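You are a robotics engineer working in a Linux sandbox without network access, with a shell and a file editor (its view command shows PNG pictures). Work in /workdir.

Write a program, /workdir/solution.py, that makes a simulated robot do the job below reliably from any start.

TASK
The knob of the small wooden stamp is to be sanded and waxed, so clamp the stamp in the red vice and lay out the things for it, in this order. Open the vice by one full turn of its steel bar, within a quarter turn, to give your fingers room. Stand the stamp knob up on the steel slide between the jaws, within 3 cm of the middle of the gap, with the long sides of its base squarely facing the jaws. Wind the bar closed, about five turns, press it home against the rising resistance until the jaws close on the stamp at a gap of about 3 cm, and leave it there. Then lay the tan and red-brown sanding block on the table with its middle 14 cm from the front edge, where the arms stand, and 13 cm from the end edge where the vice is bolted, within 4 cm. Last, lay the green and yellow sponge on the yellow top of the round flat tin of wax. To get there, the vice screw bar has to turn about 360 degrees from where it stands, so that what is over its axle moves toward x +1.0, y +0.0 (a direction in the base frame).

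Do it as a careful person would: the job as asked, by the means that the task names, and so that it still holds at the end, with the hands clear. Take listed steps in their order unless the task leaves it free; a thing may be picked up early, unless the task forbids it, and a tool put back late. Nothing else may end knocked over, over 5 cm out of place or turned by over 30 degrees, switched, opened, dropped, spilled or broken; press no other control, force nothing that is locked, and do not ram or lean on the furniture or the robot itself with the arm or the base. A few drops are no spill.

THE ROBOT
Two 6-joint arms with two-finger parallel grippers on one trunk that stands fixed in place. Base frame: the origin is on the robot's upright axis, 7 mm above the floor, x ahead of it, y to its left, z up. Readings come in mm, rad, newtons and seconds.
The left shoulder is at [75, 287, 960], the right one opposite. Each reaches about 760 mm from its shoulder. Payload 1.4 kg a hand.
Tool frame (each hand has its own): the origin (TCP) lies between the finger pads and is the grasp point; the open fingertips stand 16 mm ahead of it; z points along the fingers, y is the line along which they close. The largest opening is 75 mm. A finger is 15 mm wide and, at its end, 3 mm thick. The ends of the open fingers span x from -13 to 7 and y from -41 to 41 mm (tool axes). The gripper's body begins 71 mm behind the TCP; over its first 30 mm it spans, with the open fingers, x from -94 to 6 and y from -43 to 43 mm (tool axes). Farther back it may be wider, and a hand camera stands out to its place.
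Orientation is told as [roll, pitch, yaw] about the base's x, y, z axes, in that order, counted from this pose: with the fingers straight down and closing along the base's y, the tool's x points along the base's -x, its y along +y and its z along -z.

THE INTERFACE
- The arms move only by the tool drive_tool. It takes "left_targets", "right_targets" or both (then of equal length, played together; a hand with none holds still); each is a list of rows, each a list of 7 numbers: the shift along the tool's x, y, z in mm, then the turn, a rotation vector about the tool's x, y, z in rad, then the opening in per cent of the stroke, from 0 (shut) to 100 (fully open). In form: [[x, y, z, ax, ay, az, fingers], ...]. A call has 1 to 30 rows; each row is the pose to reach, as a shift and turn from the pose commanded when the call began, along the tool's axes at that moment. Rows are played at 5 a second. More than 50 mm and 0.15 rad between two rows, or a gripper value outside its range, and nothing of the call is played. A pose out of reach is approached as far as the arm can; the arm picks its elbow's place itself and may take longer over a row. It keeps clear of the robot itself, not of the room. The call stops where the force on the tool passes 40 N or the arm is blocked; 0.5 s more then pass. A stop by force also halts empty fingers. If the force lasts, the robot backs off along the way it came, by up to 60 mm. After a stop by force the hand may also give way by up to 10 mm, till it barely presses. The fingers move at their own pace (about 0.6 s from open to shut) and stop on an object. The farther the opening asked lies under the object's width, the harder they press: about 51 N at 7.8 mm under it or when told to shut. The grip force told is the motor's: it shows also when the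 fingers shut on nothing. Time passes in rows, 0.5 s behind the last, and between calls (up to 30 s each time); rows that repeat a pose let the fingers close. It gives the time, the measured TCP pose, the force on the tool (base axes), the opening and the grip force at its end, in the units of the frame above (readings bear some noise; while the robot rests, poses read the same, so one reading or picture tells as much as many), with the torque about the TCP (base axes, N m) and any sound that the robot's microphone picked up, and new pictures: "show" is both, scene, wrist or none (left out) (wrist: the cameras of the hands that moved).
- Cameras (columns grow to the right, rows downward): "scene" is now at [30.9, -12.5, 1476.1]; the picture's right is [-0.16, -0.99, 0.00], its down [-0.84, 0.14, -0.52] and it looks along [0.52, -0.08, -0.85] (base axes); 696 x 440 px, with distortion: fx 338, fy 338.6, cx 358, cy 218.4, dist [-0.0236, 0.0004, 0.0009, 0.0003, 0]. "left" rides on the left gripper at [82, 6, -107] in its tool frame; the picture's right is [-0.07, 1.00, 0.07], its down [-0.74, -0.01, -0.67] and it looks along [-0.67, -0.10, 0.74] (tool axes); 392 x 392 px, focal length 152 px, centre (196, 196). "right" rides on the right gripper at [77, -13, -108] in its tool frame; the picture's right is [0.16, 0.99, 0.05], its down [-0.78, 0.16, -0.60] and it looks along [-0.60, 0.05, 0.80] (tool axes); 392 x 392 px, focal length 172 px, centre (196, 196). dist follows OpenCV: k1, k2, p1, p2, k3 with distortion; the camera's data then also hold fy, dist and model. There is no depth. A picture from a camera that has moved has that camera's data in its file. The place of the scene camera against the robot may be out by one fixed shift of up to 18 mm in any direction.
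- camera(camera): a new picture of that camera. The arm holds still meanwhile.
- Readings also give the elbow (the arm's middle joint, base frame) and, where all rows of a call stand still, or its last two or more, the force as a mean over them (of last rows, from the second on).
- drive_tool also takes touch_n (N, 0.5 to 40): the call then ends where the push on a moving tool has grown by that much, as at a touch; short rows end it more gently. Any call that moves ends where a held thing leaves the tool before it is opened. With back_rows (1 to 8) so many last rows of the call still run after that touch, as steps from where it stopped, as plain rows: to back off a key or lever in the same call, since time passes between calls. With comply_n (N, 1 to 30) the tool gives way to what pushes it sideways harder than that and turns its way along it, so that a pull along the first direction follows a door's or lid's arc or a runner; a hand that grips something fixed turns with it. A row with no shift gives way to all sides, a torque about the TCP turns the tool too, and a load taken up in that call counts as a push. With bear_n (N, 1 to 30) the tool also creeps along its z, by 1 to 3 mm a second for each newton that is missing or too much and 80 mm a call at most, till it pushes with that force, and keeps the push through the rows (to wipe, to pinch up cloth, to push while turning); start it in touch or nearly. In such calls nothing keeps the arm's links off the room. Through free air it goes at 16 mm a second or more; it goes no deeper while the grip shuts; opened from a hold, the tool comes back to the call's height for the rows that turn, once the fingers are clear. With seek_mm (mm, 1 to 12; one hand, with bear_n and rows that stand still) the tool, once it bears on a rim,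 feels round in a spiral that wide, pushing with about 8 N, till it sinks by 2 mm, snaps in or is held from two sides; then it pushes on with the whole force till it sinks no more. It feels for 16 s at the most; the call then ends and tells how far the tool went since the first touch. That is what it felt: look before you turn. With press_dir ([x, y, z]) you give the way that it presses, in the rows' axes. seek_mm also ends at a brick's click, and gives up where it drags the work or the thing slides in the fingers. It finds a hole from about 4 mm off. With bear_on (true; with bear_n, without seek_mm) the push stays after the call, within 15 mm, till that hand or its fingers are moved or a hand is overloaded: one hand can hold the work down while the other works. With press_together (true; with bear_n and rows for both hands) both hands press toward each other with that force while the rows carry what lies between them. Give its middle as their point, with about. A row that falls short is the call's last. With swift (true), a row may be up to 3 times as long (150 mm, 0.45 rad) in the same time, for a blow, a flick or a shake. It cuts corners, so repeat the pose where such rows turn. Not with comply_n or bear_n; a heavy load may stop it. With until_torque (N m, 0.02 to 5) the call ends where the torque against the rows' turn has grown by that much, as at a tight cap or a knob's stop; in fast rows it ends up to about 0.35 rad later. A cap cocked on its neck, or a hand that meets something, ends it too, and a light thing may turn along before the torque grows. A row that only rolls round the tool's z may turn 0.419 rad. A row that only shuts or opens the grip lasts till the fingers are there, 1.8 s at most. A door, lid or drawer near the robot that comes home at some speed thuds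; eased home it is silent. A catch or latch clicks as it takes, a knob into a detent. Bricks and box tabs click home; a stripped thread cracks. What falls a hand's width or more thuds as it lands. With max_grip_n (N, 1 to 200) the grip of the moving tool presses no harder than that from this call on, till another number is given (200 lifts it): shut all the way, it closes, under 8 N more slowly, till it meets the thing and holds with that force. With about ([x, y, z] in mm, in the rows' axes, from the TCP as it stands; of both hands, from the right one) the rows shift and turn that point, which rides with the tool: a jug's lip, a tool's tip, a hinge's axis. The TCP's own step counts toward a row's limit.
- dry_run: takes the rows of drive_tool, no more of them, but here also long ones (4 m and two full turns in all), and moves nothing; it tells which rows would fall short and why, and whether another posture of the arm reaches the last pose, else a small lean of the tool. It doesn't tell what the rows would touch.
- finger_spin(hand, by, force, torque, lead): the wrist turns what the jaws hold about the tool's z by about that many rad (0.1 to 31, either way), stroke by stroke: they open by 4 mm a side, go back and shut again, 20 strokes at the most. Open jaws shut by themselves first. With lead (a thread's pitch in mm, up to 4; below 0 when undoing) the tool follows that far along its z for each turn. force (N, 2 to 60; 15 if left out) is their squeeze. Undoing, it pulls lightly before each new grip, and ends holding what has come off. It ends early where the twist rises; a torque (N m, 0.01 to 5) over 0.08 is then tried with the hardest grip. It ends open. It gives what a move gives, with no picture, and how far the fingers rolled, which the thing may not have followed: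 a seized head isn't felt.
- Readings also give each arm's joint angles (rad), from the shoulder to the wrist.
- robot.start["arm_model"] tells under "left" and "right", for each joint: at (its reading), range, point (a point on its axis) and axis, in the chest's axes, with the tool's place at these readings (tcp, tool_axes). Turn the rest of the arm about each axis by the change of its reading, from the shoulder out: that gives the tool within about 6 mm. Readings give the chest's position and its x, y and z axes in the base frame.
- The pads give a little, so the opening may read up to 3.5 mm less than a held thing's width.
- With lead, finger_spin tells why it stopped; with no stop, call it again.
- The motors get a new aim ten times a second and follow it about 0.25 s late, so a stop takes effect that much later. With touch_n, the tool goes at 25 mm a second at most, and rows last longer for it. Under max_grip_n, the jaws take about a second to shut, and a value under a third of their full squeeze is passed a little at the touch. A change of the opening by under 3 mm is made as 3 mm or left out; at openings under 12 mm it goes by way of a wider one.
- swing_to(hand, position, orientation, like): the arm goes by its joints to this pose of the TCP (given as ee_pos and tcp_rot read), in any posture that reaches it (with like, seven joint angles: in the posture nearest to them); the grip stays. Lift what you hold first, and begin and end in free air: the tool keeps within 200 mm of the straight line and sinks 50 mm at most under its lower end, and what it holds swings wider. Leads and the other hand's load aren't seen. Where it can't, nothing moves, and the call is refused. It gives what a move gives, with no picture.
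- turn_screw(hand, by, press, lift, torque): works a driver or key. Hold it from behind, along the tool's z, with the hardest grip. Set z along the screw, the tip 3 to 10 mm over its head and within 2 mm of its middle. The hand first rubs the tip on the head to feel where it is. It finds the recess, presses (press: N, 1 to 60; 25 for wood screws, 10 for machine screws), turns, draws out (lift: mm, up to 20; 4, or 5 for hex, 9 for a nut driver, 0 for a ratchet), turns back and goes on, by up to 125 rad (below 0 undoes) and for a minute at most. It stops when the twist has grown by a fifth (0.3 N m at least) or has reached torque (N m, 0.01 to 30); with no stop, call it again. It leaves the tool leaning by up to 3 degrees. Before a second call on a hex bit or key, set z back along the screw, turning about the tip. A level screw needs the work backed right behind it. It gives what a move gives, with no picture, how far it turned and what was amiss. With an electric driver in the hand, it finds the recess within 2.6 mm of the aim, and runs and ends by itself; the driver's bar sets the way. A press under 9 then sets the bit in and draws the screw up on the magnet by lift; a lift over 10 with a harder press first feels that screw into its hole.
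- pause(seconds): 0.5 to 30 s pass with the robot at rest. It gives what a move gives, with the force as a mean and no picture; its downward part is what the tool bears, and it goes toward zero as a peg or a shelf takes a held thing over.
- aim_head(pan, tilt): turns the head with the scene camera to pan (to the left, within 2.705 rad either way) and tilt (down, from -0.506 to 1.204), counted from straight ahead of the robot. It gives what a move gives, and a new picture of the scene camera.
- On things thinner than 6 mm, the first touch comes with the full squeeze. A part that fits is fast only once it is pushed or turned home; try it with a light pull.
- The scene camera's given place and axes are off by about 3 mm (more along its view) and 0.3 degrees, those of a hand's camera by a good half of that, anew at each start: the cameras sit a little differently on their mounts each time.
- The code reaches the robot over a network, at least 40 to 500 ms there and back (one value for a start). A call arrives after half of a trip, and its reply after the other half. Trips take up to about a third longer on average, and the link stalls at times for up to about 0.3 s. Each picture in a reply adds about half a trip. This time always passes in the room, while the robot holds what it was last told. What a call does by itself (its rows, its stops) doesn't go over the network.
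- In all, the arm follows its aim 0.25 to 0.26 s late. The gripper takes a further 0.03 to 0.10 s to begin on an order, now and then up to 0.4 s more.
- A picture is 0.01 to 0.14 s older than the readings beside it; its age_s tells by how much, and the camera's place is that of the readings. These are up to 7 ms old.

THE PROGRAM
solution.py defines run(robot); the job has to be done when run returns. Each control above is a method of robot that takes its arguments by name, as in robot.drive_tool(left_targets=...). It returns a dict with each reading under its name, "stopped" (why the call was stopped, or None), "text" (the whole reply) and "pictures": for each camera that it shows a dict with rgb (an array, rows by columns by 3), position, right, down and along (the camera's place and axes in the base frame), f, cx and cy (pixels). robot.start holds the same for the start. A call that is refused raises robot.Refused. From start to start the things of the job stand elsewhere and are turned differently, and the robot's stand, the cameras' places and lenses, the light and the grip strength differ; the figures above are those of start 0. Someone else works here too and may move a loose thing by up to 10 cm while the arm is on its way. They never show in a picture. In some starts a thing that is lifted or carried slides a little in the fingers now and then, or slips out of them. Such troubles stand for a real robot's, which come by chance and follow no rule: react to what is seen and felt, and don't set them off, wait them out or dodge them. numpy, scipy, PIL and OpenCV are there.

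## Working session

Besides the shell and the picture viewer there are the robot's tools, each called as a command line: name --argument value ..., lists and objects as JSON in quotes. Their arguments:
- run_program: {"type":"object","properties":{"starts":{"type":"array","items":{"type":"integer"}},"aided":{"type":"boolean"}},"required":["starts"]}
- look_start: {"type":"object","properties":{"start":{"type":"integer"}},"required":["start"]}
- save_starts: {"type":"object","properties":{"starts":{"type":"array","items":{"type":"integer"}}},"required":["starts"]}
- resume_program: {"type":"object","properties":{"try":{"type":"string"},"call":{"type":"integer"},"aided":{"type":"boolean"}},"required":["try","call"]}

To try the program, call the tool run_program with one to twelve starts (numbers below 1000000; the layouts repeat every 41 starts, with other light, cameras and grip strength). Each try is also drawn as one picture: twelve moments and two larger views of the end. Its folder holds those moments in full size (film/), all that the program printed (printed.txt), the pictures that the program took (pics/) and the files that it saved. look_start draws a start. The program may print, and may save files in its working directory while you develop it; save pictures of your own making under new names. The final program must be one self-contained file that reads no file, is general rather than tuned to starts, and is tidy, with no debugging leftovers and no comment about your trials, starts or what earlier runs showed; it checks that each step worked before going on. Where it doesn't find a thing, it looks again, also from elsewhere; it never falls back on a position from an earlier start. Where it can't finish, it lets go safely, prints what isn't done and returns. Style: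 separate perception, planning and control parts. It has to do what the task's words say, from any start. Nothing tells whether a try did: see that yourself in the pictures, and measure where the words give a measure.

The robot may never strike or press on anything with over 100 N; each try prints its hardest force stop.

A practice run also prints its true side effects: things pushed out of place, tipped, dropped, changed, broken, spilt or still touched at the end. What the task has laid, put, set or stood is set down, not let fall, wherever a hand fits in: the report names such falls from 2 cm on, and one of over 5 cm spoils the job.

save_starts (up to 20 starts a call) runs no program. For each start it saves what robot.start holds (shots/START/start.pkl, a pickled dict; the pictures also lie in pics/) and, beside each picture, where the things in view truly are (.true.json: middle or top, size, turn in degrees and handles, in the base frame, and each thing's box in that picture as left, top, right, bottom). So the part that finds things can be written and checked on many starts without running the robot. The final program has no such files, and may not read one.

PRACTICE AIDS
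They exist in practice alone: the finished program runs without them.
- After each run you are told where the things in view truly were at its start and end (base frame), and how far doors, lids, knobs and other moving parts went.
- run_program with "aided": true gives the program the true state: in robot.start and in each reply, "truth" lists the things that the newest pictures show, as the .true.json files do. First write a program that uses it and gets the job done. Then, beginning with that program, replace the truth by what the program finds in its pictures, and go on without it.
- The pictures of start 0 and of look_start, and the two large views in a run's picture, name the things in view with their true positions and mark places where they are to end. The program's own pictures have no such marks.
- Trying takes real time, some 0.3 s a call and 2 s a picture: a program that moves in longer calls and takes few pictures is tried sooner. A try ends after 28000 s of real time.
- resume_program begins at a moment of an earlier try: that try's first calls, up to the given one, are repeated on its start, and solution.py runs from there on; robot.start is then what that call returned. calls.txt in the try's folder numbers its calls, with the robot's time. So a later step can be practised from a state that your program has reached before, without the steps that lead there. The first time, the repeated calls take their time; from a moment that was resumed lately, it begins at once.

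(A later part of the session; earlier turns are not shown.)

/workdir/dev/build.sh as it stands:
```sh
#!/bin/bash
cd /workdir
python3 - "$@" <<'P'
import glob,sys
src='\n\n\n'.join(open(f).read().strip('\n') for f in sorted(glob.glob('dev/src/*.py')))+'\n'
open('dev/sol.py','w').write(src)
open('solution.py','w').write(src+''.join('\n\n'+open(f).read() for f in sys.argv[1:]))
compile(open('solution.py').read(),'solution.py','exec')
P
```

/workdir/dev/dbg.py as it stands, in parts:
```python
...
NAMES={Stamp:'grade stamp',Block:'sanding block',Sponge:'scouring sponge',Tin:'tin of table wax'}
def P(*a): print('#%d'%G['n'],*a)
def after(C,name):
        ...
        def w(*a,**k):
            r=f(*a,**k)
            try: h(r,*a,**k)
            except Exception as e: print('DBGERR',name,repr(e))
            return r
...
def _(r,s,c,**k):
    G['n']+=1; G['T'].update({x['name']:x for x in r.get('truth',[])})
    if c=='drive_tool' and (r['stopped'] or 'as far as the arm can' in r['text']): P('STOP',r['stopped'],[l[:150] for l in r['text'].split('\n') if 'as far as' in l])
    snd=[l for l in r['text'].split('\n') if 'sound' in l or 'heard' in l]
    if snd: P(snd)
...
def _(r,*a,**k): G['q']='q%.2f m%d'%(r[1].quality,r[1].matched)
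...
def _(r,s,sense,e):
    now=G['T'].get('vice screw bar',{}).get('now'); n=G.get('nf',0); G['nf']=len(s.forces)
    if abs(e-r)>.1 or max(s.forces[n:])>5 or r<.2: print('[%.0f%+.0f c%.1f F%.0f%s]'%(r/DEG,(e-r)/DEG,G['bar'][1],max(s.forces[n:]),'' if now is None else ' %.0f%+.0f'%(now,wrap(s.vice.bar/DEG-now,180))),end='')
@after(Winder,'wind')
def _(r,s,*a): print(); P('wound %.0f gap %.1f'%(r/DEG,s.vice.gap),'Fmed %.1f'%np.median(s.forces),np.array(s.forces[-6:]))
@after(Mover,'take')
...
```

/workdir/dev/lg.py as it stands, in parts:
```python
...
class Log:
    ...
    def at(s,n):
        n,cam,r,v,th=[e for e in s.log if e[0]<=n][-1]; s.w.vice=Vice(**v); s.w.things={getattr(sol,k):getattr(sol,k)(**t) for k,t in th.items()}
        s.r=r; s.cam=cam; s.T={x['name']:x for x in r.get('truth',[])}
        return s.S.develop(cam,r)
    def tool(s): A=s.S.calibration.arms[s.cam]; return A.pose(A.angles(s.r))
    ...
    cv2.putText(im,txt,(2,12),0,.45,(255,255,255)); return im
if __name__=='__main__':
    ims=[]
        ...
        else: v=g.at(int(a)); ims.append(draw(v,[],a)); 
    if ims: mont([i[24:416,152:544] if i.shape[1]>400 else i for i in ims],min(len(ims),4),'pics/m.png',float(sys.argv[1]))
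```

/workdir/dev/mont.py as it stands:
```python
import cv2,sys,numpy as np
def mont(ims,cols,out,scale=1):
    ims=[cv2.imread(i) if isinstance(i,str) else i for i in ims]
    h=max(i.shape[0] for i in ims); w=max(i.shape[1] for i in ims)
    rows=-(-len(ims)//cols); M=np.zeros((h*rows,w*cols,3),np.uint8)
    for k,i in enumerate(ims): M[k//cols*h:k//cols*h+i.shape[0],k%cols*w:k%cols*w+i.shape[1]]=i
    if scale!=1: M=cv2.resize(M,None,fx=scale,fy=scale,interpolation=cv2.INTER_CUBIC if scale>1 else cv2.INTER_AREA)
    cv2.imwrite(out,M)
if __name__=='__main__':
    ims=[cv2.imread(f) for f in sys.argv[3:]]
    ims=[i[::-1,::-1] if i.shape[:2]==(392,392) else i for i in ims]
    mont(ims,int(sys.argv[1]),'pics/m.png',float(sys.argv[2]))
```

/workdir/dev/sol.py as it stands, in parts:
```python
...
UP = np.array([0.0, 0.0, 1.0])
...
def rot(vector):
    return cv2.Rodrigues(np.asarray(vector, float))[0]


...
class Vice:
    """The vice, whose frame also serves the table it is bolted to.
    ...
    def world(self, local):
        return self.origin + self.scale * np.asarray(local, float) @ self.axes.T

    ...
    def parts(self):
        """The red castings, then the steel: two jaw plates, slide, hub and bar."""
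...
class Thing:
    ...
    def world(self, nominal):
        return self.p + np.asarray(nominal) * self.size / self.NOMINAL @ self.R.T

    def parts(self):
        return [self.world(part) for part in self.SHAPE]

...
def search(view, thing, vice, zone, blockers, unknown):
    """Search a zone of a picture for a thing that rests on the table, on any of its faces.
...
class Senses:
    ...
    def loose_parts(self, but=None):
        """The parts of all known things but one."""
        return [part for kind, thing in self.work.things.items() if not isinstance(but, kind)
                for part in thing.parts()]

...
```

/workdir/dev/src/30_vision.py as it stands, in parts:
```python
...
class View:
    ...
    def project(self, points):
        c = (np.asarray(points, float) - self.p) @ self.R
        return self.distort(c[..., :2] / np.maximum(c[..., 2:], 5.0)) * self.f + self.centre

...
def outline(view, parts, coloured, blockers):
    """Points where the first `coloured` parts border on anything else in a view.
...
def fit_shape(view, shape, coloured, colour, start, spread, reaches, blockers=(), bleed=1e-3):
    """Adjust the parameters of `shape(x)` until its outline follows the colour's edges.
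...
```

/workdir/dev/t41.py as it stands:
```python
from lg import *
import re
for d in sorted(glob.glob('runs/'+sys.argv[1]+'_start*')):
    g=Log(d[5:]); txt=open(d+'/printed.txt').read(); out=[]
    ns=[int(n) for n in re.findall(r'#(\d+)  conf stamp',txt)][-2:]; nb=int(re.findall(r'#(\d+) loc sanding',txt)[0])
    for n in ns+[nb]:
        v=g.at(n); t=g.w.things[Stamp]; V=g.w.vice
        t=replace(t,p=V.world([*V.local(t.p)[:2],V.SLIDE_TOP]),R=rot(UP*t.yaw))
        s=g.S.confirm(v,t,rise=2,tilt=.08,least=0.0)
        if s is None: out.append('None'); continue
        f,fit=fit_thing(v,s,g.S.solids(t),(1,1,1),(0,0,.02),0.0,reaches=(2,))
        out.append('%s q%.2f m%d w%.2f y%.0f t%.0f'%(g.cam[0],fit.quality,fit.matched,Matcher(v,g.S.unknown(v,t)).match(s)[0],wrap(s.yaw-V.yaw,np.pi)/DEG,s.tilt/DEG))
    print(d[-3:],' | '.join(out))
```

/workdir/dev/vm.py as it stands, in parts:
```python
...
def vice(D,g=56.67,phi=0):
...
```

```bash
cd /workdir && python3 - <<'E'
s=open('dev/dbg.py').read()
s=s.replace("def P(*a): print('#%d'%G['n'],*a)","""DF=open('dbg.txt','w')
def P(*a):
    t=' '.join(map(str,('#%d'%G['n'],)+a)); print(t,file=DF,flush=True)
    if re.search(r'False|STOP|GONE|PUTBACK|conf.*None|sound|heard|find (st|sa|sp)',t): print(t[:130])""")
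s=s.replace("max(s.forces[n:])>5 or r<.2","r<.2").replace("def _(r,s,*a): print(); P('wound","def _(r,s,*a): P('wound")
open('dev/dbg.py','w').write(s)
E
sed -i "s#/printed.txt#/dbg.txt#" dev/t41.py; dev/build.sh dev/dbg.py
```

```text
(no output)
```

run_program --starts '[219,220,221,222,224,225,226,227,228,229,230,231]'

```text
start 219: the program ran to its end; ended at 811 s after 577 calls; force stops 0; side effects: none; picture: runs/029_start219/film.png
truly, at the start (base frame, mm): vice screw bar middle [575.0, -282.0, 837.0], turned to 3400.0 degrees (shut 0.0, open 200.0); grade stamp middle [469.0, 49.0, 829.0], turned 49.0 degrees; vice jaw middle [581.0, -205.0, 861.0], slid to 58.0 (shut 0.0, open 82.0); sanding block middle [619.0, 135.0, 804.0], turned 96.0 degrees; right front corner of the table top [365.0, 97.0, 790.0], turned -95.0 degrees; scouring sponge middle [433.0, 155.0, 806.0]; tin of table wax middle [298.0, 156.0, 800.0], turned 90.0 degrees; moisture meter power key middle [632.0, 354.0, 815.0], slid to -0.0 (shut 0.0, open 2.0); moisture meter middle [661.0, 338.0, 803.0], turned -29.0 degrees; blue-stained slat middle [812.0, 472.0, 841.0], turned -2.0 degrees
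truly, at the end (base frame, mm): vice screw bar middle [578.0, -251.0, 837.0], turned to 1587.3 degrees (shut 0.0, open 200.0); grade stamp middle [576.0, -158.0, 896.0], turned -5.0 degrees; vice jaw middle [584.0, -175.0, 861.0], slid to 27.1 (shut 0.0, open 82.0); sanding block middle [365.0, -8.0, 804.0], turned 96.0 degrees; right front corner of the table top [365.0, 97.0, 790.0], turned -95.0 degrees; scouring sponge middle [310.0, 146.0, 828.0]; tin of table wax middle [298.0, 156.0, 800.0], turned 90.0 degrees
truly, parts that move: vice screw bar turns from 0 (shut) to 200 (open) degrees: 3400 at the start, 1587.3 to 3755.7 on the way, 1587.3 at the end; vice jaw slides from 0 (shut) to 82 (open) mm: 58 at the start, 27.1 to 64.1 on the way, 27.1 at the end; moisture meter power key slides from 0 (shut) to 2 (open) mm: -0 at the start, -0 to -0 on the way, -0 at the end; sander switch turns from -22 (shut) to 22 (open) degrees: -22 at the start, -22 to -22 on the way, -22 at the end; sanding disc turns from 0 (shut) to 360 (open) degrees: 0 at the start, 0 to 0 on the way, 0 at the end
The job is done.

start 220: the program ran to its end; ended at 795 s after 541 calls; force stops 0; side effects: none; picture: runs/029_start220/film.png
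truly, at the start (base frame, mm): vice screw bar middle [619.0, -205.0, 787.0], turned to 3400.0 degrees (shut 0.0, open 200.0); grade stamp middle [452.0, 76.0, 779.0], turned 66.0 degrees; vice jaw middle [621.0, -133.0, 810.0], slid to 54.6 (shut 0.0, open 77.0); sanding block middle [676.0, 172.0, 756.0], turned -11.0 degrees; right front corner of the table top [404.0, 141.0, 742.0], turned -92.0 degrees; scouring sponge middle [490.0, 214.0, 758.0]; tin of table wax middle [322.0, 203.0, 752.0], turned 50.0 degrees
truly, at the end (base frame, mm): vice screw bar middle [620.0, -177.0, 787.0], turned to 1631.3 degrees (shut 0.0, open 200.0); grade stamp middle [626.0, -92.0, 840.0], turned -2.0 degrees; vice jaw middle [622.0, -105.0, 810.0], slid to 26.2 (shut 0.0, open 77.0); sanding block middle [416.0, 51.0, 756.0], turned -12.0 degrees; right front corner of the table top [404.0, 141.0, 742.0], turned -92.0 degrees; scouring sponge middle [326.0, 202.0, 778.0]; tin of table wax middle [322.0, 203.0, 752.0], turned 50.0 degrees
truly, parts that move: vice screw bar turns from 0 (shut) to 200 (open) degrees: 3400 at the start, 1631.3 to 3751.4 on the way, 1631.3 at the end; vice jaw slides from 0 (shut) to 77 (open) mm: 54.6 at the start, 26.2 to 60.3 on the way, 26.2 at the end; sander switch turns from -22 (shut) to 22 (open) degrees: -22 at the start, -22 to -22 on the way, -22 at the end; moisture meter power key slides from 0 (shut) to 1 (open) mm: -0 at the start, -0 to -0 on the way, -0 at the end; sanding disc turns from 0 (shut) to 360 (open) degrees: 0 at the start, 0 to 0 on the way, 0 at the end
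The job is done.

start 221: the program ran to its end; ended at 786 s after 583 calls; force stops 0; side effects: none; picture: runs/029_start221/film.png
truly, at the start (base frame, mm): vice screw bar middle [711.0, -267.0, 875.0], turned to 3400.0 degrees (shut 0.0, open 200.0); grade stamp middle [505.0, -17.0, 867.0], turned -144.0 degrees; vice jaw middle [709.0, -188.0, 900.0], slid to 59.6 (shut 0.0, open 84.0); sanding block middle [696.0, 178.0, 841.0], turned -96.0 degrees; right front corner of the table top [452.0, 95.0, 827.0], turned -88.0 degrees; scouring sponge middle [541.0, 200.0, 844.0]; tin of table wax middle [350.0, 255.0, 838.0], turned 89.0 degrees; moisture meter power key middle [740.0, 367.0, 853.0], slid to -0.0 (shut 0.0, open 2.0); moisture meter middle [755.0, 337.0, 840.0], turned -63.0 degrees
truly, at the end (base frame, mm): vice screw bar middle [710.0, -235.0, 875.0], turned to 1620.0 degrees (shut 0.0, open 200.0); grade stamp middle [703.0, -144.0, 932.0], turned 173.0 degrees; vice jaw middle [708.0, -157.0, 900.0], slid to 28.4 (shut 0.0, open 84.0); sanding block middle [454.0, -18.0, 841.0], turned -56.0 degrees; right front corner of the table top [452.0, 95.0, 827.0], turned -88.0 degrees; scouring sponge middle [346.0, 251.0, 866.0]; tin of table wax middle [350.0, 255.0, 838.0], turned 89.0 degrees
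truly, parts that move: vice screw bar turns from 0 (shut) to 200 (open) degrees: 3400 at the start, 1620 to 3753.9 on the way, 1620 at the end; vice jaw slides from 0 (shut) to 84 (open) mm: 59.6 at the start, 28.4 to 65.8 on the way, 28.4 at the end; moisture meter power key slides from 0 (shut) to 2 (open) mm: -0 at the start, -0 to -0 on the way, -0 at the end; sander switch turns from -22 (shut) to 22 (open) degrees: -22 at the start, -22 to -22 on the way, -22 at the end; sanding disc turns from 0 (shut) to 360 (open) degrees: 0 at the start, 0 to 0 on the way, 0 at the end
The job is done.

start 222: the program ran to its end; ended at 793 s after 560 calls; force stops 0; side effects: none; picture: runs/029_start222/film.png
truly, at the start (base frame, mm): vice screw bar middle [652.0, -270.0, 871.0], turned to 3400.0 degrees (shut 0.0, open 200.0); grade stamp middle [470.0, -119.0, 863.0], turned -143.0 degrees; vice jaw middle [653.0, -192.0, 896.0], slid to 59.2 (shut 0.0, open 84.0); sanding block middle [618.0, 96.0, 838.0], turned 85.0 degrees; right front corner of the table top [411.0, 100.0, 823.0], turned -91.0 degrees; scouring sponge middle [537.0, 237.0, 840.0]; tin of table wax middle [341.0, 167.0, 834.0], turned -150.0 degrees; moisture meter middle [641.0, 383.0, 837.0], turned -33.0 degrees
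truly, at the end (base frame, mm): vice screw bar middle [652.0, -239.0, 871.0], turned to 1615.8 degrees (shut 0.0, open 200.0); grade stamp middle [649.0, -147.0, 928.0], turned 170.0 degrees; vice jaw middle [653.0, -161.0, 896.0], slid to 28.1 (shut 0.0, open 84.0); sanding block middle [408.0, -15.0, 838.0], turned 97.0 degrees; right front corner of the table top [411.0, 100.0, 823.0], turned -91.0 degrees; scouring sponge middle [345.0, 168.0, 862.0]; tin of table wax middle [341.0, 167.0, 834.0], turned -150.0 degrees
truly, parts that move: vice screw bar turns from 0 (shut) to 200 (open) degrees: 3400 at the start, 1615.8 to 3751.7 on the way, 1615.8 at the end; vice jaw slides from 0 (shut) to 84 (open) mm: 59.2 at the start, 28.1 to 65.3 on the way, 28.1 at the end; sander switch turns from -22 (shut) to 22 (open) degrees: -22 at the start, -22 to -22 on the way, -22 at the end; moisture meter power key slides from 0 (shut) to 2 (open) mm: -0 at the start, -0 to -0 on the way, -0 at the end; sanding disc turns from 0 (shut) to 360 (open) degrees: 0 at the start, 0 to 0 on the way, 0 at the end
The job is done.

start 224: the program ran to its end; ended at 1027 s after 623 calls; force stops 0; side effects: none; picture: runs/029_start224/film.png
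truly, at the start (base frame, mm): vice screw bar middle [683.0, -221.0, 873.0], turned to 3400.0 degrees (shut 0.0, open 200.0); grade stamp middle [534.0, -24.0, 865.0], turned -85.0 degrees; vice jaw middle [686.0, -142.0, 898.0], slid to 59.6 (shut 0.0, open 84.0); sanding block middle [757.0, 193.0, 841.0], turned -84.0 degrees; right front corner of the table top [449.0, 157.0, 825.0], turned -92.0 degrees; scouring sponge middle [571.0, 247.0, 842.0]; tin of table wax middle [376.0, 258.0, 836.0], turned 58.0 degrees; moisture meter power key middle [677.0, 388.0, 851.0], slid to -0.0 (shut 0.0, open 2.0); moisture meter middle [709.0, 376.0, 838.0], turned -20.0 degrees
truly, at the end (base frame, mm): vice screw bar middle [684.0, -190.0, 873.0], turned to 1638.6 degrees (shut 0.0, open 200.0); grade stamp middle [684.0, -98.0, 930.0], turned -4.0 degrees; vice jaw middle [687.0, -111.0, 898.0], slid to 28.7 (shut 0.0, open 84.0); sanding block middle [436.0, 45.0, 841.0], turned -115.0 degrees; right front corner of the table top [449.0, 157.0, 825.0], turned -92.0 degrees; scouring sponge middle [377.0, 258.0, 864.0]; tin of table wax middle [376.0, 258.0, 836.0], turned 58.0 degrees
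truly, parts that move: vice screw bar turns from 0 (shut) to 200 (open) degrees: 3400 at the start, 1638.6 to 3753.4 on the way, 1638.6 at the end; vice jaw slides from 0 (shut) to 84 (open) mm: 59.6 at the start, 28.7 to 65.8 on the way, 28.7 at the end; moisture meter power key slides from 0 (shut) to 2 (open) mm: -0 at the start, -0 to -0 on the way, -0 at the end; sander switch turns from -22 (shut) to 22 (open) degrees: -22 at the start, -22 to -22 on the way, -22 at the end; sanding disc turns from 0 (shut) to 360 (open) degrees: 0 at the start, 0 to 0 on the way, 0 at the end
The job is done.

start 225: the program ran to its end; ended at 712 s after 522 calls; force stops 0; side effects: none; picture: runs/029_start225/film.png
truly, at the start (base frame, mm): vice screw bar middle [305.0, -562.0, 799.0], turned to 3400.0 degrees (shut 0.0, open 200.0); grade stamp middle [379.0, -251.0, 791.0], turned 81.0 degrees; vice jaw middle [354.0, -509.0, 822.0], slid to 54.7 (shut 0.0, open 77.0); sanding block middle [548.0, -371.0, 768.0], turned -127.0 degrees; right front corner of the table top [371.0, -158.0, 755.0], turned -133.0 degrees; scouring sponge middle [528.0, -172.0, 770.0]; tin of table wax middle [470.0, -55.0, 765.0], turned -38.0 degrees
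truly, at the end (base frame, mm): vice screw bar middle [324.0, -541.0, 799.0], turned to 1631.7 degrees (shut 0.0, open 200.0); grade stamp middle [384.0, -480.0, 852.0], turned 138.0 degrees; vice jaw middle [374.0, -488.0, 822.0], slid to 26.3 (shut 0.0, open 77.0); sanding block middle [316.0, -234.0, 768.0], turned -128.0 degrees; right front corner of the table top [371.0, -158.0, 755.0], turned -133.0 degrees; scouring sponge middle [467.0, -51.0, 791.0]; tin of table wax middle [470.0, -55.0, 765.0], turned -38.0 degrees
truly, parts that move: vice screw bar turns from 0 (shut) to 200 (open) degrees: 3400 at the start, 1631.7 to 3754.7 on the way, 1631.7 at the end; vice jaw slides from 0 (shut) to 77 (open) mm: 54.7 at the start, 26.3 to 60.5 on the way, 26.3 at the end; sander switch turns from -22 (shut) to 22 (open) degrees: -22 at the start, -22 to -22 on the way, -22 at the end; moisture meter power key slides from 0 (shut) to 1 (open) mm: -0 at the start, -0 to -0 on the way, -0 at the end; sanding disc turns from 0 (shut) to 360 (open) degrees: 0 at the start, 0 to 0 on the way, 0 at the end
#444  conf sanding block q0.01 m1 w0.00 None
#444 TAKE sanding block right cost 2.3 False width 74.9 of 59
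The job is done.

start 226: the program ran to its end; ended at 1059 s after 629 calls; force stops 0; side effects: none; picture: runs/029_start226/film.png
truly, at the start (base frame, mm): vice screw bar middle [706.0, -217.0, 864.0], turned to 3400.0 degrees (shut 0.0, open 200.0); grade stamp middle [547.0, 60.0, 856.0], turned 91.0 degrees; vice jaw middle [701.0, -139.0, 889.0], slid to 59.1 (shut 0.0, open 83.0); sanding block middle [765.0, 254.0, 831.0], turned -73.0 degrees; right front corner of the table top [435.0, 130.0, 816.0], turned -86.0 degrees; scouring sponge middle [524.0, 250.0, 833.0]; tin of table wax middle [369.0, 208.0, 827.0], turned -121.0 degrees; moisture meter middle [599.0, 414.0, 830.0], turned -87.0 degrees
truly, at the end (base frame, mm): vice screw bar middle [704.0, -186.0, 864.0], turned to 1627.4 degrees (shut 0.0, open 200.0); grade stamp middle [699.0, -94.0, 922.0], turned 7.0 degrees; vice jaw middle [698.0, -109.0, 889.0], slid to 28.3 (shut 0.0, open 83.0); sanding block middle [443.0, 18.0, 831.0], turned -68.0 degrees; right front corner of the table top [435.0, 130.0, 816.0], turned -86.0 degrees; scouring sponge middle [362.0, 204.0, 855.0]; tin of table wax middle [369.0, 208.0, 827.0], turned -121.0 degrees
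truly, parts that move: vice screw bar turns from 0 (shut) to 200 (open) degrees: 3400 at the start, 1627.4 to 3756.7 on the way, 1627.4 at the end; vice jaw slides from 0 (shut) to 83 (open) mm: 59.1 at the start, 28.3 to 65.3 on the way, 28.3 at the end; sander switch turns from -22 (shut) to 22 (open) degrees: -22 at the start, -22 to -22 on the way, -22 at the end; moisture meter power key slides from 0 (shut) to 2 (open) mm: -0 at the start, -0 to -0 on the way, -0 at the end; sanding disc turns from 0 (shut) to 360 (open) degrees: 0 at the start, 0 to 0 on the way, 0 at the end
The job is done.

start 227: the program ran to its end; ended at 917 s after 607 calls; force stops 0; side effects: none; picture: runs/029_start227/film.png
truly, at the start (base frame, mm): vice screw bar middle [706.0, -147.0, 854.0], turned to 3400.0 degrees (shut 0.0, open 200.0); grade stamp middle [544.0, 9.0, 846.0], turned -158.0 degrees; vice jaw middle [704.0, -70.0, 879.0], slid to 58.5 (shut 0.0, open 83.0); sanding block middle [661.0, 232.0, 822.0], turned -141.0 degrees; right front corner of the table top [455.0, 210.0, 807.0], turned -89.0 degrees; scouring sponge middle [497.0, 275.0, 824.0]; tin of table wax middle [382.0, 262.0, 818.0], turned -116.0 degrees; moisture meter middle [698.0, 450.0, 820.0], turned -26.0 degrees
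truly, at the end (base frame, mm): vice screw bar middle [706.0, -117.0, 854.0], turned to 1639.0 degrees (shut 0.0, open 200.0); grade stamp middle [696.0, -28.0, 910.0], turned 179.0 degrees; vice jaw middle [704.0, -40.0, 879.0], slid to 28.2 (shut 0.0, open 83.0); sanding block middle [460.0, 103.0, 822.0], turned -172.0 degrees; right front corner of the table top [455.0, 210.0, 807.0], turned -89.0 degrees; scouring sponge middle [389.0, 264.0, 845.0]; tin of table wax middle [382.0, 262.0, 818.0], turned -116.0 degrees
truly, parts that move: vice screw bar turns from 0 (shut) to 200 (open) degrees: 3400 at the start, 1639 to 3755 on the way, 1639 at the end; vice jaw slides from 0 (shut) to 83 (open) mm: 58.5 at the start, 28.2 to 64.6 on the way, 28.2 at the end; sander switch turns from -22 (shut) to 22 (open) degrees: -22 at the start, -22 to -22 on the way, -22 at the end; moisture meter power key slides from 0 (shut) to 2 (open) mm: -0 at the start, -0 to -0 on the way, -0 at the end; sanding disc turns from 0 (shut) to 360 (open) degrees: 0 at the start, 0 to 0 on the way, 0 at the end
#513  conf sanding block q0.00 m0 w0.00 None
#513 TAKE sanding block left cost 3.3 False width 75.0 of 61
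The job is done.

start 228: the program ran to its end; ended at 918 s after 621 calls; force stops 0; side effects: none; picture: runs/029_start228/film.png
truly, at the start (base frame, mm): vice screw bar middle [646.0, -186.0, 793.0], turned to 3400.0 degrees (shut 0.0, open 200.0); grade stamp middle [475.0, 32.0, 785.0], turned 19.0 degrees; vice jaw middle [641.0, -114.0, 816.0], slid to 54.5 (shut 0.0, open 77.0); sanding block middle [659.0, 163.0, 762.0], turned 176.0 degrees; right front corner of the table top [399.0, 138.0, 748.0], turned -86.0 degrees; scouring sponge middle [511.0, 158.0, 764.0]; tin of table wax middle [359.0, 279.0, 758.0], turned 92.0 degrees
truly, at the end (base frame, mm): vice screw bar middle [644.0, -158.0, 793.0], turned to 1634.2 degrees (shut 0.0, open 200.0); grade stamp middle [640.0, -74.0, 845.0], turned 0.0 degrees; vice jaw middle [639.0, -86.0, 816.0], slid to 26.2 (shut 0.0, open 77.0); sanding block middle [420.0, 52.0, 762.0], turned -154.0 degrees; right front corner of the table top [399.0, 138.0, 748.0], turned -86.0 degrees; scouring sponge middle [369.0, 281.0, 784.0]; tin of table wax middle [359.0, 279.0, 758.0], turned 92.0 degrees
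truly, parts that move: vice screw bar turns from 0 (shut) to 200 (open) degrees: 3400 at the start, 1634.2 to 3754.9 on the way, 1634.2 at the end; vice jaw slides from 0 (shut) to 77 (open) mm: 54.5 at the start, 26.2 to 60.2 on the way, 26.2 at the end; sander switch turns from -22 (shut) to 22 (open) degrees: -22 at the start, -22 to -22 on the way, -22 at the end; sanding disc turns from 0 (shut) to 360 (open) degrees: 0 at the start, 0 to 0 on the way, 0 at the end; moisture meter power key slides from 0 (shut) to 1 (open) mm: -0 at the start, -0 to -0 on the way, -0 at the end
#515 STOP stopped in row 10 (left hand): the held thing left the tool; the commanded pose is now the measured one []
The job is done.

start 229: the program ran to its end; ended at 768 s after 573 calls; force stops 0; side effects: none; picture: runs/029_start229/film.png
truly, at the start (base frame, mm): vice screw bar middle [666.0, -181.0, 869.0], turned to 3400.0 degrees (shut 0.0, open 200.0); grade stamp middle [517.0, 207.0, 861.0], turned -130.0 degrees; vice jaw middle [661.0, -103.0, 894.0], slid to 59.5 (shut 0.0, open 84.0); sanding block middle [656.0, 303.0, 837.0], turned -169.0 degrees; right front corner of the table top [397.0, 173.0, 821.0], turned -87.0 degrees; scouring sponge middle [436.0, 338.0, 838.0]; tin of table wax middle [404.0, 203.0, 832.0], turned 101.0 degrees; moisture meter middle [659.0, 434.0, 834.0], turned -45.0 degrees
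truly, at the end (base frame, mm): vice screw bar middle [664.0, -150.0, 869.0], turned to 1634.4 degrees (shut 0.0, open 200.0); grade stamp middle [655.0, -58.0, 927.0], turned -178.0 degrees; vice jaw middle [659.0, -72.0, 894.0], slid to 28.6 (shut 0.0, open 84.0); sanding block middle [402.0, 60.0, 837.0], turned 176.0 degrees; right front corner of the table top [397.0, 173.0, 821.0], turned -87.0 degrees; scouring sponge middle [410.0, 197.0, 860.0]; tin of table wax middle [404.0, 203.0, 832.0], turned 101.0 degrees
truly, parts that move: vice screw bar turns from 0 (shut) to 200 (open) degrees: 3400 at the start, 1634.4 to 3750.3 on the way, 1634.4 at the end; vice jaw slides from 0 (shut) to 84 (open) mm: 59.5 at the start, 28.6 to 65.6 on the way, 28.6 at the end; sander switch turns from -22 (shut) to 22 (open) degrees: -22 at the start, -22 to -22 on the way, -22 at the end; sanding disc turns from 0 (shut) to 360 (open) degrees: 0 at the start, 0 to 0 on the way, 0 at the end; moisture meter power key slides from 0 (shut) to 2 (open) mm: -0 at the start, -0 to -0 on the way, -0 at the end
#139 PUTBACK True
The job is done.

start 230: the program ran to its end; ended at 835 s after 612 calls; force stops 0; side effects: none; picture: runs/029_start230/film.png
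truly, at the start (base frame, mm): vice screw bar middle [706.0, -197.0, 857.0], turned to 3400.0 degrees (shut 0.0, open 200.0); grade stamp middle [518.0, -44.0, 849.0], turned 2.0 degrees; vice jaw middle [706.0, -119.0, 882.0], slid to 59.2 (shut 0.0, open 84.0); sanding block middle [743.0, 238.0, 824.0], turned 1.0 degrees; right front corner of the table top [463.0, 173.0, 809.0], turned -90.0 degrees; scouring sponge middle [549.0, 326.0, 826.0]; tin of table wax middle [410.0, 341.0, 820.0], turned -57.0 degrees; moisture meter middle [754.0, 469.0, 823.0], turned -22.0 degrees
truly, at the end (base frame, mm): vice screw bar middle [706.0, -166.0, 857.0], turned to 1635.9 degrees (shut 0.0, open 200.0); grade stamp middle [700.0, -75.0, 913.0], turned -5.0 degrees; vice jaw middle [706.0, -88.0, 882.0], slid to 28.5 (shut 0.0, open 84.0); sanding block middle [467.0, 61.0, 824.0], turned 1.0 degrees; right front corner of the table top [463.0, 173.0, 809.0], turned -90.0 degrees; scouring sponge middle [411.0, 336.0, 848.0]; tin of table wax middle [410.0, 341.0, 820.0], turned -57.0 degrees
truly, parts that move: vice screw bar turns from 0 (shut) to 200 (open) degrees: 3400 at the start, 1635.9 to 3757.9 on the way, 1635.9 at the end; vice jaw slides from 0 (shut) to 84 (open) mm: 59.2 at the start, 28.5 to 65.4 on the way, 28.5 at the end; sander switch turns from -22 (shut) to 22 (open) degrees: -22 at the start, -22 to -22 on the way, -22 at the end; moisture meter power key slides from 0 (shut) to 2 (open) mm: -0 at the start, -0 to -0 on the way, -0 at the end; sanding disc turns from 0 (shut) to 360 (open) degrees: 0 at the start, 0 to 0 on the way, 0 at the end
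#525 STOP stopped in row 13 (left hand): the held thing left the tool; the commanded pose is now the measured one []
#540  conf sanding block q0.26 m23 w0.51 None
#540 TAKE sanding block left cost 2.3 False width 74.8 of 65
The job is done.

start 231: the program ran to its end; ended at 712 s after 541 calls; force stops 0; side effects: none; picture: runs/029_start231/film.png
truly, at the start (base frame, mm): vice screw bar middle [609.0, -200.0, 814.0], turned to 3400.0 degrees (shut 0.0, open 200.0); grade stamp middle [429.0, 6.0, 807.0], turned 55.0 degrees; vice jaw middle [607.0, -127.0, 838.0], slid to 55.4 (shut 0.0, open 78.0); sanding block middle [693.0, 260.0, 783.0], turned 11.0 degrees; right front corner of the table top [370.0, 137.0, 769.0], turned -88.0 degrees; scouring sponge middle [466.0, 197.0, 785.0]; tin of table wax middle [310.0, 268.0, 780.0], turned 61.0 degrees; moisture meter middle [638.0, 389.0, 782.0], turned -79.0 degrees; sound slat middle [740.0, 516.0, 779.0], turned 0.0 degrees; blue-stained slat middle [755.0, 539.0, 818.0], turned 5.0 degrees; sander switch middle [813.0, 169.0, 826.0], turned to -22.0 degrees (shut -22.0, open 22.0)
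truly, at the end (base frame, mm): vice screw bar middle [609.0, -171.0, 814.0], turned to 1637.0 degrees (shut 0.0, open 200.0); grade stamp middle [607.0, -87.0, 867.0], turned 2.0 degrees; vice jaw middle [607.0, -98.0, 838.0], slid to 26.7 (shut 0.0, open 78.0); sanding block middle [379.0, 40.0, 783.0], turned -5.0 degrees; right front corner of the table top [370.0, 137.0, 769.0], turned -88.0 degrees; scouring sponge middle [316.0, 266.0, 806.0]; tin of table wax middle [310.0, 268.0, 780.0], turned 61.0 degrees
truly, parts that move: vice screw bar turns from 0 (shut) to 200 (open) degrees: 3400 at the start, 1637 to 3754.7 on the way, 1637 at the end; vice jaw slides from 0 (shut) to 78 (open) mm: 55.4 at the start, 26.7 to 61.2 on the way, 26.7 at the end; sander switch turns from -22 (shut) to 22 (open) degrees: -22 at the start, -22 to -22 on the way, -22 at the end; sanding disc turns from 0 (shut) to 360 (open) degrees: 0 at the start, 0 to 0 on the way, 0 at the end; moisture meter power key slides from 0 (shut) to 1 (open) mm: -0 at the start, -0 to -0 on the way, -0 at the end
The job is done.
```

```bash
cd /workdir; cat runs/029_start219/dbg.txt | cut -c1-140; grep -n "push_round" runs/029_start219/trace.txt | tail -22 | cut -c1-170 | sed 's/push_round<stroke<wind//'; sed -n 3,22p runs/029_start229/dbg.txt | cut -c1-140
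```

```text
#34 ready n11 scale 1.022 gap 56.8 bar -20 [-370.   -6.] None
#96 wound 359 gap 62.8 Fmed 1.7 [ 2.7 -0.4  1.5  1.8  1.6  1.7]
#99 loc stamp [-129  184    0] y53 t0
#119 TAKE stamp right cost 2.4 True width 29.4 of 31
#123  drift r [ 12. -10.  -7.]
#123  held q0.75 m86 [ 11 -48 138] y1 t10 (array([ 3.4, -0.7, -1.1]), array([ 0.3,  1.4, -1.3]))
#139 SET stamp True [  5 -48  61] y0 t8 off [ 4.9 -1.8 -3.4]
#142  drift r [-0. -1.  1.]
#142  conf stamp q0.97 m113 w0.65 [ -9 -36  61] y0 t2
#185  settle 10.3/4.0 [ 3.2 -9.6  1.8]
#266  settle 10.0/4.0 [ 3.3 -9.3  1.7]
#317  settle 10.5/4.0 [  3.1 -10.    1. ]
#397  settle 6.1/4.0 [ 3.7 -4.7  1.6]
#471 wound 2174 gap 26.5 Fmed 1.6 [4.9 5.5 6.  6.5 6.8 7.8]
#474  conf stamp q0.82 m95 w0.64 [-9 -5 66] y0 t8
#477 loc sanding block [ 10 279   0] y-79 t0
#493 DRAG left True 80 mm 0 [-67 295   0] y-79 t0
#496 loc sanding block [-59 302   0] y-79 t0
#513 TAKE sanding block left cost 2.4 True width 58.6 of 61
#516  drift l [1. 6. 5.]
#516  held q0.87 m112 [-235  124   39] y-79 t1 (array([-0.1, -1. , -2. ]), array([-0.4,  0.3,  0.3]))
#530 SET sanding block True [-231  119   -2] y-79 t0 off [ 1.9 -2.6 -2.1]
#533 loc sanding block [-228  122    0] y-80 t0
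#534 loc sponge [-173  284    0] y75 t0
#535 loc tin [-305  275    0] y32 t0
#538  drift l [0. 0. 0.]
#556 TAKE sponge left cost 2.3 True width 59.7 of 66
#558  drift l [-2.  9.  6.]
#558  held q0.49 m62 [-307  287   62] y-90 t1 (array([ 3.9, -0.3, -0.8]), array([-0.6, -0.7,  0.2]))
#574 SET sponge True [-300  273   23] y-90 t1 off [ 4.3 -2.4 -0.9]
#577 find tin None
#577 loc sponge [-294  267   24] y-90 t0
#577 cpu 99
383:#434 r  [-74.  -99.7  55.4] aim [ -6.2   1.3 -10.1] dq [ -1  17   3  24  15 -11] w 0.0 F [-1.5 -0.3 -1.5] sp 213
384:#435 r  [-72.5 -99.4  37.9] aim [ -4.6  -0.1 -11. ] dq [ -1  16   6  22  -2 -12] w 0.0 F [-0.6 -0.3 -1.8] sp 206
385:#436 r  [-67.7 -99.3  22.8] aim [ -2.9  -0.7 -13.8] dq [ -1  22  -3  34 -10 -11] w 0.0 F [-0.1  0.1 -2.7] sp 197
386:#437 r  [ -58.5 -100.5    8.7] aim [  1.1  -0.9 -13.3] dq [  1  24 -12  34 -25  -2] w 0.0 F [ 1.3  1.  -2.9] sp 183
387:#438 r  [-42.6 -99.9  -3. ] aim [  2.1  -1.4 -11.3] dq [  1  21  -9  20 -30   7] w 0.0 F [ 1.7  0.9 -2.1] sp 164
388:#439 r  [ -24.6 -100.    -9.3] aim [ 3.  -1.5 -9.9] dq [  1  18 -10  20 -31   1] w 0.0 F [ 1.8  0.9 -2.1] sp 144
395:#447 r  [-25.7 -96.6 -13.1] aim [ 1.1  0.2 -4. ] dq [  1  13 -14  11  -2  12] w 0.0 F [ 0.3  0.6 -0.6] sp 143
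396:#448 r  [ -9.5 -97.5 -14.2] aim [ 4.6  0.2 -1. ] dq [  3   8 -13  -2 -19  12] w 0.0 F [ 1.7  1.1 -0.3] sp 124
397:#449 r  [  6.8 -96.6 -10.2] aim [ 6.9 -0.8  1.6] dq [  3   5 -15  -7 -25   6] w 0.0 F [ 2.   1.  -0.1] sp 111
398:#450 r  [ 17.  -96.8  -5.9] aim [ 8.2 -1.5  4.7] dq [  2   1 -14 -18 -28   8] w 0.0 F [2.3 0.8 0.5] sp 103
405:#458 r  [-21.8 -97.9 112.1] aim [-4.   2.4  4.7] dq [  1 -15   4  16  21   2] w 0.0 F [-1.6 -0.3 -0.1] sp 171
406:#459 r  [-34.8 -98.7 106.6] aim [-8.9  4.2  3.1] dq [  2 -12  11  13  42   3] w 0.0 F [-3.  -0.6  0.4] sp 183
407:#460 r  [ -46.8 -101.3   95.1] aim [-10.9   6.4   1.4] dq [ 4 -5 11  8 53  4] w 0.0 F [-3.3 -0.2  0.8] sp 196
408:#461 r  [-60.4 -97.9  92.5] aim [-7.7  3.5 -9.7] dq [ 3 16 13  4 17  0] w 0.0 F [-1.1  0.3 -0.4] sp 205
409:#462 r  [-68.8 -96.7  78.3] aim [ -8.4   3.5 -12.7] dq [ 3 22  9 19 17 -4] w 0.0 F [-1.3  0.4 -1.4] sp 211
410:#463 r  [-71.9 -97.1  64.5] aim [-10.8   4.1 -17.3] dq [  4  24  11  47  16 -14] w 0.0 F [-1.6  0.4 -3.1] sp 212
411:#464 r  [-73.  -96.7  53.3] aim [-10.7   3.1 -24.2] dq [  4  33   7  72   3 -23] w 0.0 F [-1.1  0.7 -5. ] sp 210
412:#465 r  [-72.8 -97.1  48.3] aim [-10.3   2.4 -27.6] dq [  3  38   4  80  -7 -21] w 0.0 F [-0.7  0.9 -5.7] sp 209
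413:#466 r  [-71.6 -97.2  42.3] aim [ -9.9   1.7 -29.8] dq [  3  40   5  87 -17 -19] w 0.0 F [-0.2  1.  -6.3] sp 206
414:#467 r  [-69.8 -97.3  36. ] aim [ -8.8   0.7 -31.3] dq [  3  40   7  90 -32 -18] w 0.0 F [ 0.6  1.  -6.8] sp 202
415:#468 r  [-68.  -96.8  30. ] aim [ -6.6  -1.2 -32.3] dq [  2  41   5  88 -46 -19] w 0.0 F [ 1.3  0.9 -7. ] sp 199
416:#469 r  [-65.8 -97.1  24.1] aim [ -2.6  -3.  -32.2] dq [  1  38  -3 102 -59 -25] w 0.0 F [ 2.2  1.2 -8. ] sp 195
#97 wound 358 gap 62.3 Fmed 1.8 [ 2.4 -0.3  1.1  2.   2.3  2.6]
#100 loc stamp [-119  248    0] y44 t0
#118 TAKE stamp right cost 5.6 True width 29.8 of 31
#121  drift r [-4. -2. -3.]
#121  held q0.25 m31 [ -5 -35 155] y2 t13 (array([-15.3,  -0.8,  -6.5]), array([ 1.3, -0.5, -3.8]))
#125  held q0.59 m60 None None
#139 SET stamp True [-113  263    3] y31 t1 off [3.1 4.  3.3]
#139 PUTBACK True
#143 loc stamp [-113  254    0] y29 t0
#160 TAKE stamp left cost 4.7 True width 30.2 of 31
#163  drift l [-1.  3. -5.]
#163  held q0.86 m124 [-15 -29 140] y-2 t7 (array([-0.1, -2.5, -0.4]), array([1.7, 2. , 1.2]))
#178 SET stamp True [ -5 -47  66] y-0 t9 off [ 0.4 -0.8  1. ]
#184  drift r [-1. -0.  1.]
#184  conf stamp q0.92 m124 w0.61 [ -5 -46  61] y-1 t2
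#227  settle 5.8/4.0 [ 2.6 -5.   1.3]
#493 wound 2127 gap 26.9 Fmed 1.5 [2.  3.4 4.4 6.  7.5 7.7]
#496  conf stamp q0.80 m82 w0.62 [ -2 -11  62] y-5 t3
#499 loc sanding block [ 18 331   0] y8 t0
#502  drift l [0. 0. 0.]
```

```bash
cd /workdir && sed -n 1,125p dev/src/32_vice.py; for d in runs/029_*; do echo -n "${d: -3} "; grep -E "drift|TAKE stamp|SET stamp|conf stamp" $d/dbg.txt | awk '/TAKE stamp/{p=1} p{print} /conf stamp/{if(p)exit}' | sed -E 's/#[0-9]+ +//; s/ off.*//; s/ cost.*//; s/ q0.* w0...//; s/stamp //; s/ +/ /g' | tr '\n' '|'; echo; done
```

```text
# ======================================================================================
# Perception: the vice, and the calibration of cameras and arms against it
# ======================================================================================

def vice_red(view):
    r, g, b = np.moveaxis(view.smooth, -1, 0)
    return ramp((r - g - np.abs(g - b)) / (r + 12), 0.2, 0.45)


def bench_height(scale):
    """A first guess only: the whole workplace, heights included, has the vice's scale."""
    return 786.0 * scale - 7.0


def find_vice(view):
    """Search a picture of the head camera for the vice; None if it isn't there."""
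    red = cv2.morphologyEx((view.score(vice_red) > 0.7).astype(np.uint8), cv2.MORPH_OPEN,
                           np.ones((3, 3), np.uint8))
    _, _, stats, centres = cv2.connectedComponentsWithStats(red)
    areas = stats[1:, cv2.CC_STAT_AREA]
    best, best_quality = None, 0.6
    for blob in [i + 1 for i in np.argsort(-areas)[:4] if areas[i] > 200]:
        guesses = []
        for yaw, scale in itertools.product(np.arange(-90, 91, 10) * DEG, (0.93, 0.98, 1.03, 1.07)):
            vice = Vice(np.zeros(3), yaw, scale)
            body = vice.world([0, 55, 50])
            vice.origin = view.at_height(centres[blob], bench_height(scale) + body[2]) - body
            shift, worth = best_shift(view, vice.parts()[:Vice.RED_PARTS], vice_red, 14)
            vice.origin = view.at_height(view.project(vice.origin) + shift, vice.table_z)
            guesses.append((worth, vice))
        guess = max(guesses, key=lambda g: g[0])[1]

        def placed(x):
            return Vice(np.array([x[0], x[1], bench_height(x[3])]), *x[2:])

        fit = fit_shape(view, lambda x: placed(x).parts()[:-1], Vice.RED_PARTS, vice_red,
                        [*guess.origin[:2], guess.yaw, guess.scale, guess.gap],
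                        [30, 30, 0.3, 0.05, 20], (7, 5, 3, 2))
        if fit.quality > best_quality and fit.matched > 60:
            best, best_quality = placed(fit.x), fit.quality
        if best_quality > 0.8:
            break
    return best


@dataclass
class Sighting:
    """The vice's pose in a camera's own frame, in nominal lengths."""

    place: np.ndarray
    axes: np.ndarray
    covariance: np.ndarray
    gap: float

    PIVOT = np.array([0.0, 0.0, 60.0])


def sight_vice(view, vice, rough):
    """Fit the vice freely to one view; `rough` says that the view's pose may be far off."""
    pivot = vice.world(Sighting.PIVOT)
    start = np.array([0, 0, 0, 0, 0, 0, vice.gap], float)
    if rough:
        shift, _ = best_shift(view, vice.parts()[:Vice.RED_PARTS], vice_red, 40)
        px = view.project(pivot)
        turn = np.cross(view.rays(px), view.rays(px + shift))
        start[:6] = *(np.cross(turn, pivot - view.p) @ view.R), *(turn @ view.R)

    def shape(x):
        turn, place = rot(view.R @ x[3:6]), pivot + view.R @ x[:3]
        return [place + (part - pivot) @ turn.T for part in replace(vice, gap=x[6]).parts()[:-1]]

    spread = [15] * 3 + [0.08] * 3 if rough else [4] * 3 + [0.02] * 3
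    fit = fit_shape(view, shape, Vice.RED_PARTS, vice_red, start, spread + [3.0],
                    (12, 9, 6, 4, 3, 2) if rough else (6, 4, 2), vice.parts()[-1:])
    if fit.quality < 0.55 or fit.matched < 40:
        return None
    place = ((pivot - view.p) @ view.R + fit.x[:3]) / vice.scale
    return Sighting(place, rot(fit.x[3:6]) @ view.R.T @ vice.axes, fit.covariance[:6, :6], fit.x[6])


def sight_drift(view, vice, tcp, covers):
    """How far a hand is from its reckoned place, by the vice in its view; zero if unclear."""
    *parts, bar = vice.parts()

    def shape(x):
        return [tcp - x[:3] + (part - tcp) @ rot(x[3:]).T for part in parts]

    fit = fit_shape(view, shape, Vice.RED_PARTS, vice_red, np.zeros(6), [5] * 3 + [0.005] * 3,
                    (12, 9, 6, 4, 3, 2), [*covers, bar])
    return fit.x[:3] * (fit.quality > 0.45 and fit.matched > 60)


def bar_contrast(view, vice, points, spokes):
    """How well a bar through each point shows against both its sides, and if it is in sight."""
    side = np.cross(points - view.p, spokes)
    px = view.project(points)
    half = view.project(points + 4.0 * side / norm(side, axis=-1, keepdims=True)) - px
    width = norm(half, axis=-1, keepdims=True) + 1e-6
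    rgb = np.log(cv2.GaussianBlur(view.rgb, (0, 0), 0.6) + 15)
    inner, outer = half * np.maximum(1 - 1.2 / width, 0), half * (1 + 1.8 / width)
    sides = [norm(sample(rgb, px + s * inner) - sample(rgb, px + s * outer), axis=-1)
             for s in (-1, 1)]
    behind = vice.local(view.p)[1] > vice.local(vice.hub)[1]
    seen = view.sees(points, vice.parts()[0 if behind else -2:-1])
    return np.minimum(np.minimum(*sides), 0.6) * seen, seen


def find_bar(views, vice):
    """The bar's angle (it repeats every half turn) and how clearly it stands out."""
    angles = np.arange(-90, 90, 2) * DEG
    radii = np.r_[-78:-20:4, 22:80:4] * vice.scale
    spokes = np.array([vice.spoke(a) for a in angles])[:, None]
    evidence = np.zeros(len(angles))
    for along_screw in np.linspace(-6, 6, 9):
        points = vice.hub + along_screw * vice.axes[:, 1] + radii[:, None] * spokes
        contrast, seen = np.sum([bar_contrast(v, vice, points, spokes) for v in views], (0, 3))
        evidence = np.maximum(evidence, contrast / (seen + 10) * (1 - (along_screw / 16) ** 2))
    best = np.argmax(evidence)
    others = np.abs(wrap(angles - angles[best], math.pi)) > 20 * DEG
    return angles[best], evidence[best] / (evidence[others].max() + 1e-6)


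class Calibration:
    """Joint estimate of the vice's pose, the head camera's error and the arms' errors."""

219 TAKE right|drift r [ 12. -10. -7.]|SET True [ 5 -48 61] y0 t8|drift r [-0. -1. 1.]|conf [ -9 -36 61] y0 t2|
220 TAKE left|SET True [ -2 -48 62] y-0 t8|conf [ -3 -45 63] y0 t2|
221 TAKE right|drift r [-4. -1. -2.]|SET True [ -2 -45 61] y1 t9|conf [ -5 -48 61] y-3 t1|
222 TAKE right|SET True [ -3 -47 65] y0 t9|conf [ -7 -47 61] y-4 t2|
224 TAKE right|SET True [ -2 -45 64] y0 t9|conf [ -3 -48 61] y-1 t2|
225 TAKE right|SET True [ 3 -46 61] y0 t8|conf [ 7 -46 62] y1 t5|
226 TAKE right|drift r [-1. 0. -2.]|SET True [ 2 -41 66] y-0 t8|conf [ 2 -45 61] y0 t2|
227 TAKE right|SET True [ 2 -43 61] y1 t9|conf [ -7 -51 63] y1 t3|
228 TAKE right|drift r [-1. -2. 0.]|SET True [ -1 -46 71] y0 t9|conf [ 2 -48 61] y-1 t2|
229 TAKE right|drift r [-4. -2. -3.]|SET True [-113 263 3] y31 t1|TAKE left|drift l [-1. 3. -5.]|SET True [ -5 -47 66] y-0 t9|drift r [-1. -0. 1.]|conf [ -5 -46 61] y-1 t2|
230 TAKE right|SET True [ -4 -44 66] y1 t9|conf [ -7 -50 62] y-1 t2|
231 TAKE right|SET True [ -1 -44 63] y0 t8|conf [ 2 -50 61] y0 t1|
```

```bash
cd /workdir && cat dev/t39.py; cat > dev/t43.py <<'E'
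from lg import *
import re
np.set_printoptions(precision=1,suppress=True)
def sd(view,vice,tcp,covers,start=np.zeros(3),reaches=(12,9,6,4,3,2)):
    *parts,bar=vice.parts()
    shape=lambda x:[tcp-x[:3]+(part-tcp)@rot(x[3:]).T for part in parts]
    fit=fit_shape(view,shape,Vice.RED_PARTS,vice_red,np.r_[start,0,0,0],[5]*3+[0.005]*3,reaches,[*covers,bar])
    return fit,shape
def held(d):
    g=Log(d); f=glob.glob(f'runs/{d}/dbg.txt') or [f'runs/{d}/printed.txt']; txt=open(f[0]).read()
    txt=txt[:txt.rindex('SET stamp')]; n,u,v_,w=re.findall(r'#(\d+)  held q\S+ m\d+ \[ *(\S+) +(\S+) +(\d+)\]',txt)[-1]
    v=g.at(int(n)); V=g.w.vice; t=replace(g.w.things[Stamp],p=V.world([float(u),float(v_),float(w)]),R=rot(UP*V.yaw))
    dr=re.findall(r'drift %s \[(.*)\]'%g.cam[0],txt[txt.rindex('loc stamp'):])
    if dr: t.p=t.p-np.array(dr[-1].split(),float)
    return g,v,V,t,g.S.loose_parts(t)+t.parts()
def show(v,parts,cov,txt):
    im=cv2.resize(v.rgb[...,::-1].astype(np.uint8),None,fx=2,fy=2); w,_=outline(v,parts,Vice.RED_PARTS,[*v.blockers,*cov])
    for p in v.project(w@np.vstack(parts)): cv2.circle(im,tuple((p*2+.5).astype(int)),1,(255,255,0),-1)
    im=np.ascontiguousarray(im[::-1,::-1][250:,100:684]); cv2.putText(im,txt,(2,14),0,.5,(255,255,255)); return im
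if __name__=='__main__':
  ims=[]
  for d in sys.argv[1:]:
    g,v,V,t,cov=held(d); fit,shape=sd(v,V,g.tool()[0],cov); print(d,fit.x[:3],fit.quality,fit.matched,np.sqrt(np.diag(fit.covariance))[:3])
    ims+=[show(v,shape(np.zeros(6)),cov,d),show(v,shape(fit.x),cov,'fit')]
  mont(ims,2,'pics/m.png',1)
E
python3 dev/t43.py 029_start219 028_start217
```

```text
# does anchoring improve the placing of things from vantage / hover views?
from lg import *
import os
np.set_printoptions(precision=0)
N={Stamp:'grade stamp',Block:'sanding block',Sponge:'scouring sponge'}; E=[]
for d in sorted(x for pat in sys.argv[1:] for x in glob.glob('runs/'+pat)):
    d=os.path.basename(d); g=Log(d); o=[]; g.at([e[0] for e in g.log if e[1]=='scene' and e[0]>25][0]); off=g.w.vice.hub-g.T['vice screw bar']['centre']
    for e in g.log:
        if e[0]<=40 or e[1]=='scene': continue
        wd=e[2][e[1]+'_gripper_width']
        if wd<50 or e[2][e[1]+'_gripper_force']>2: continue
        v=g.at(e[0]); A=g.S.calibration.arms[e[1]]; p=g.tool()[0]; K=min(N,key=lambda K:norm(g.w.things[K].middle-p) if K in g.w.things else 1e9); T=g.T.get(N[K])
        a=g.S.confirm(v,g.w.things[K],rise=3); A.drift=sight_drift(v,g.w.vice,p,g.S.solids()[11:]); dr=A.drift; b=g.S.confirm(g.at(e[0]),g.w.things[K],rise=3); A.drift=np.zeros(3)
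        if a and b and T and dr.any(): E.append([*(a.middle-T['centre']-off),*(b.middle-T['centre']-off)]); o.append('%s>%s'%(np.array(E[-1][:3]).round().astype(int),np.array(E[-1][3:]).round().astype(int)))
    print(d[9:],*o,flush=True)
np.set_printoptions(precision=1); print(np.sqrt((np.array(E)**2).mean(0)))
029_start219 [12.2 -9.6 -6.7] 0.7492537313432835 251 [0.2 0.2 0.2]
028_start217 [-8.1 -9.8 -8. ] 0.2882882882882883 96 [0.5 0.4 0.2]
```

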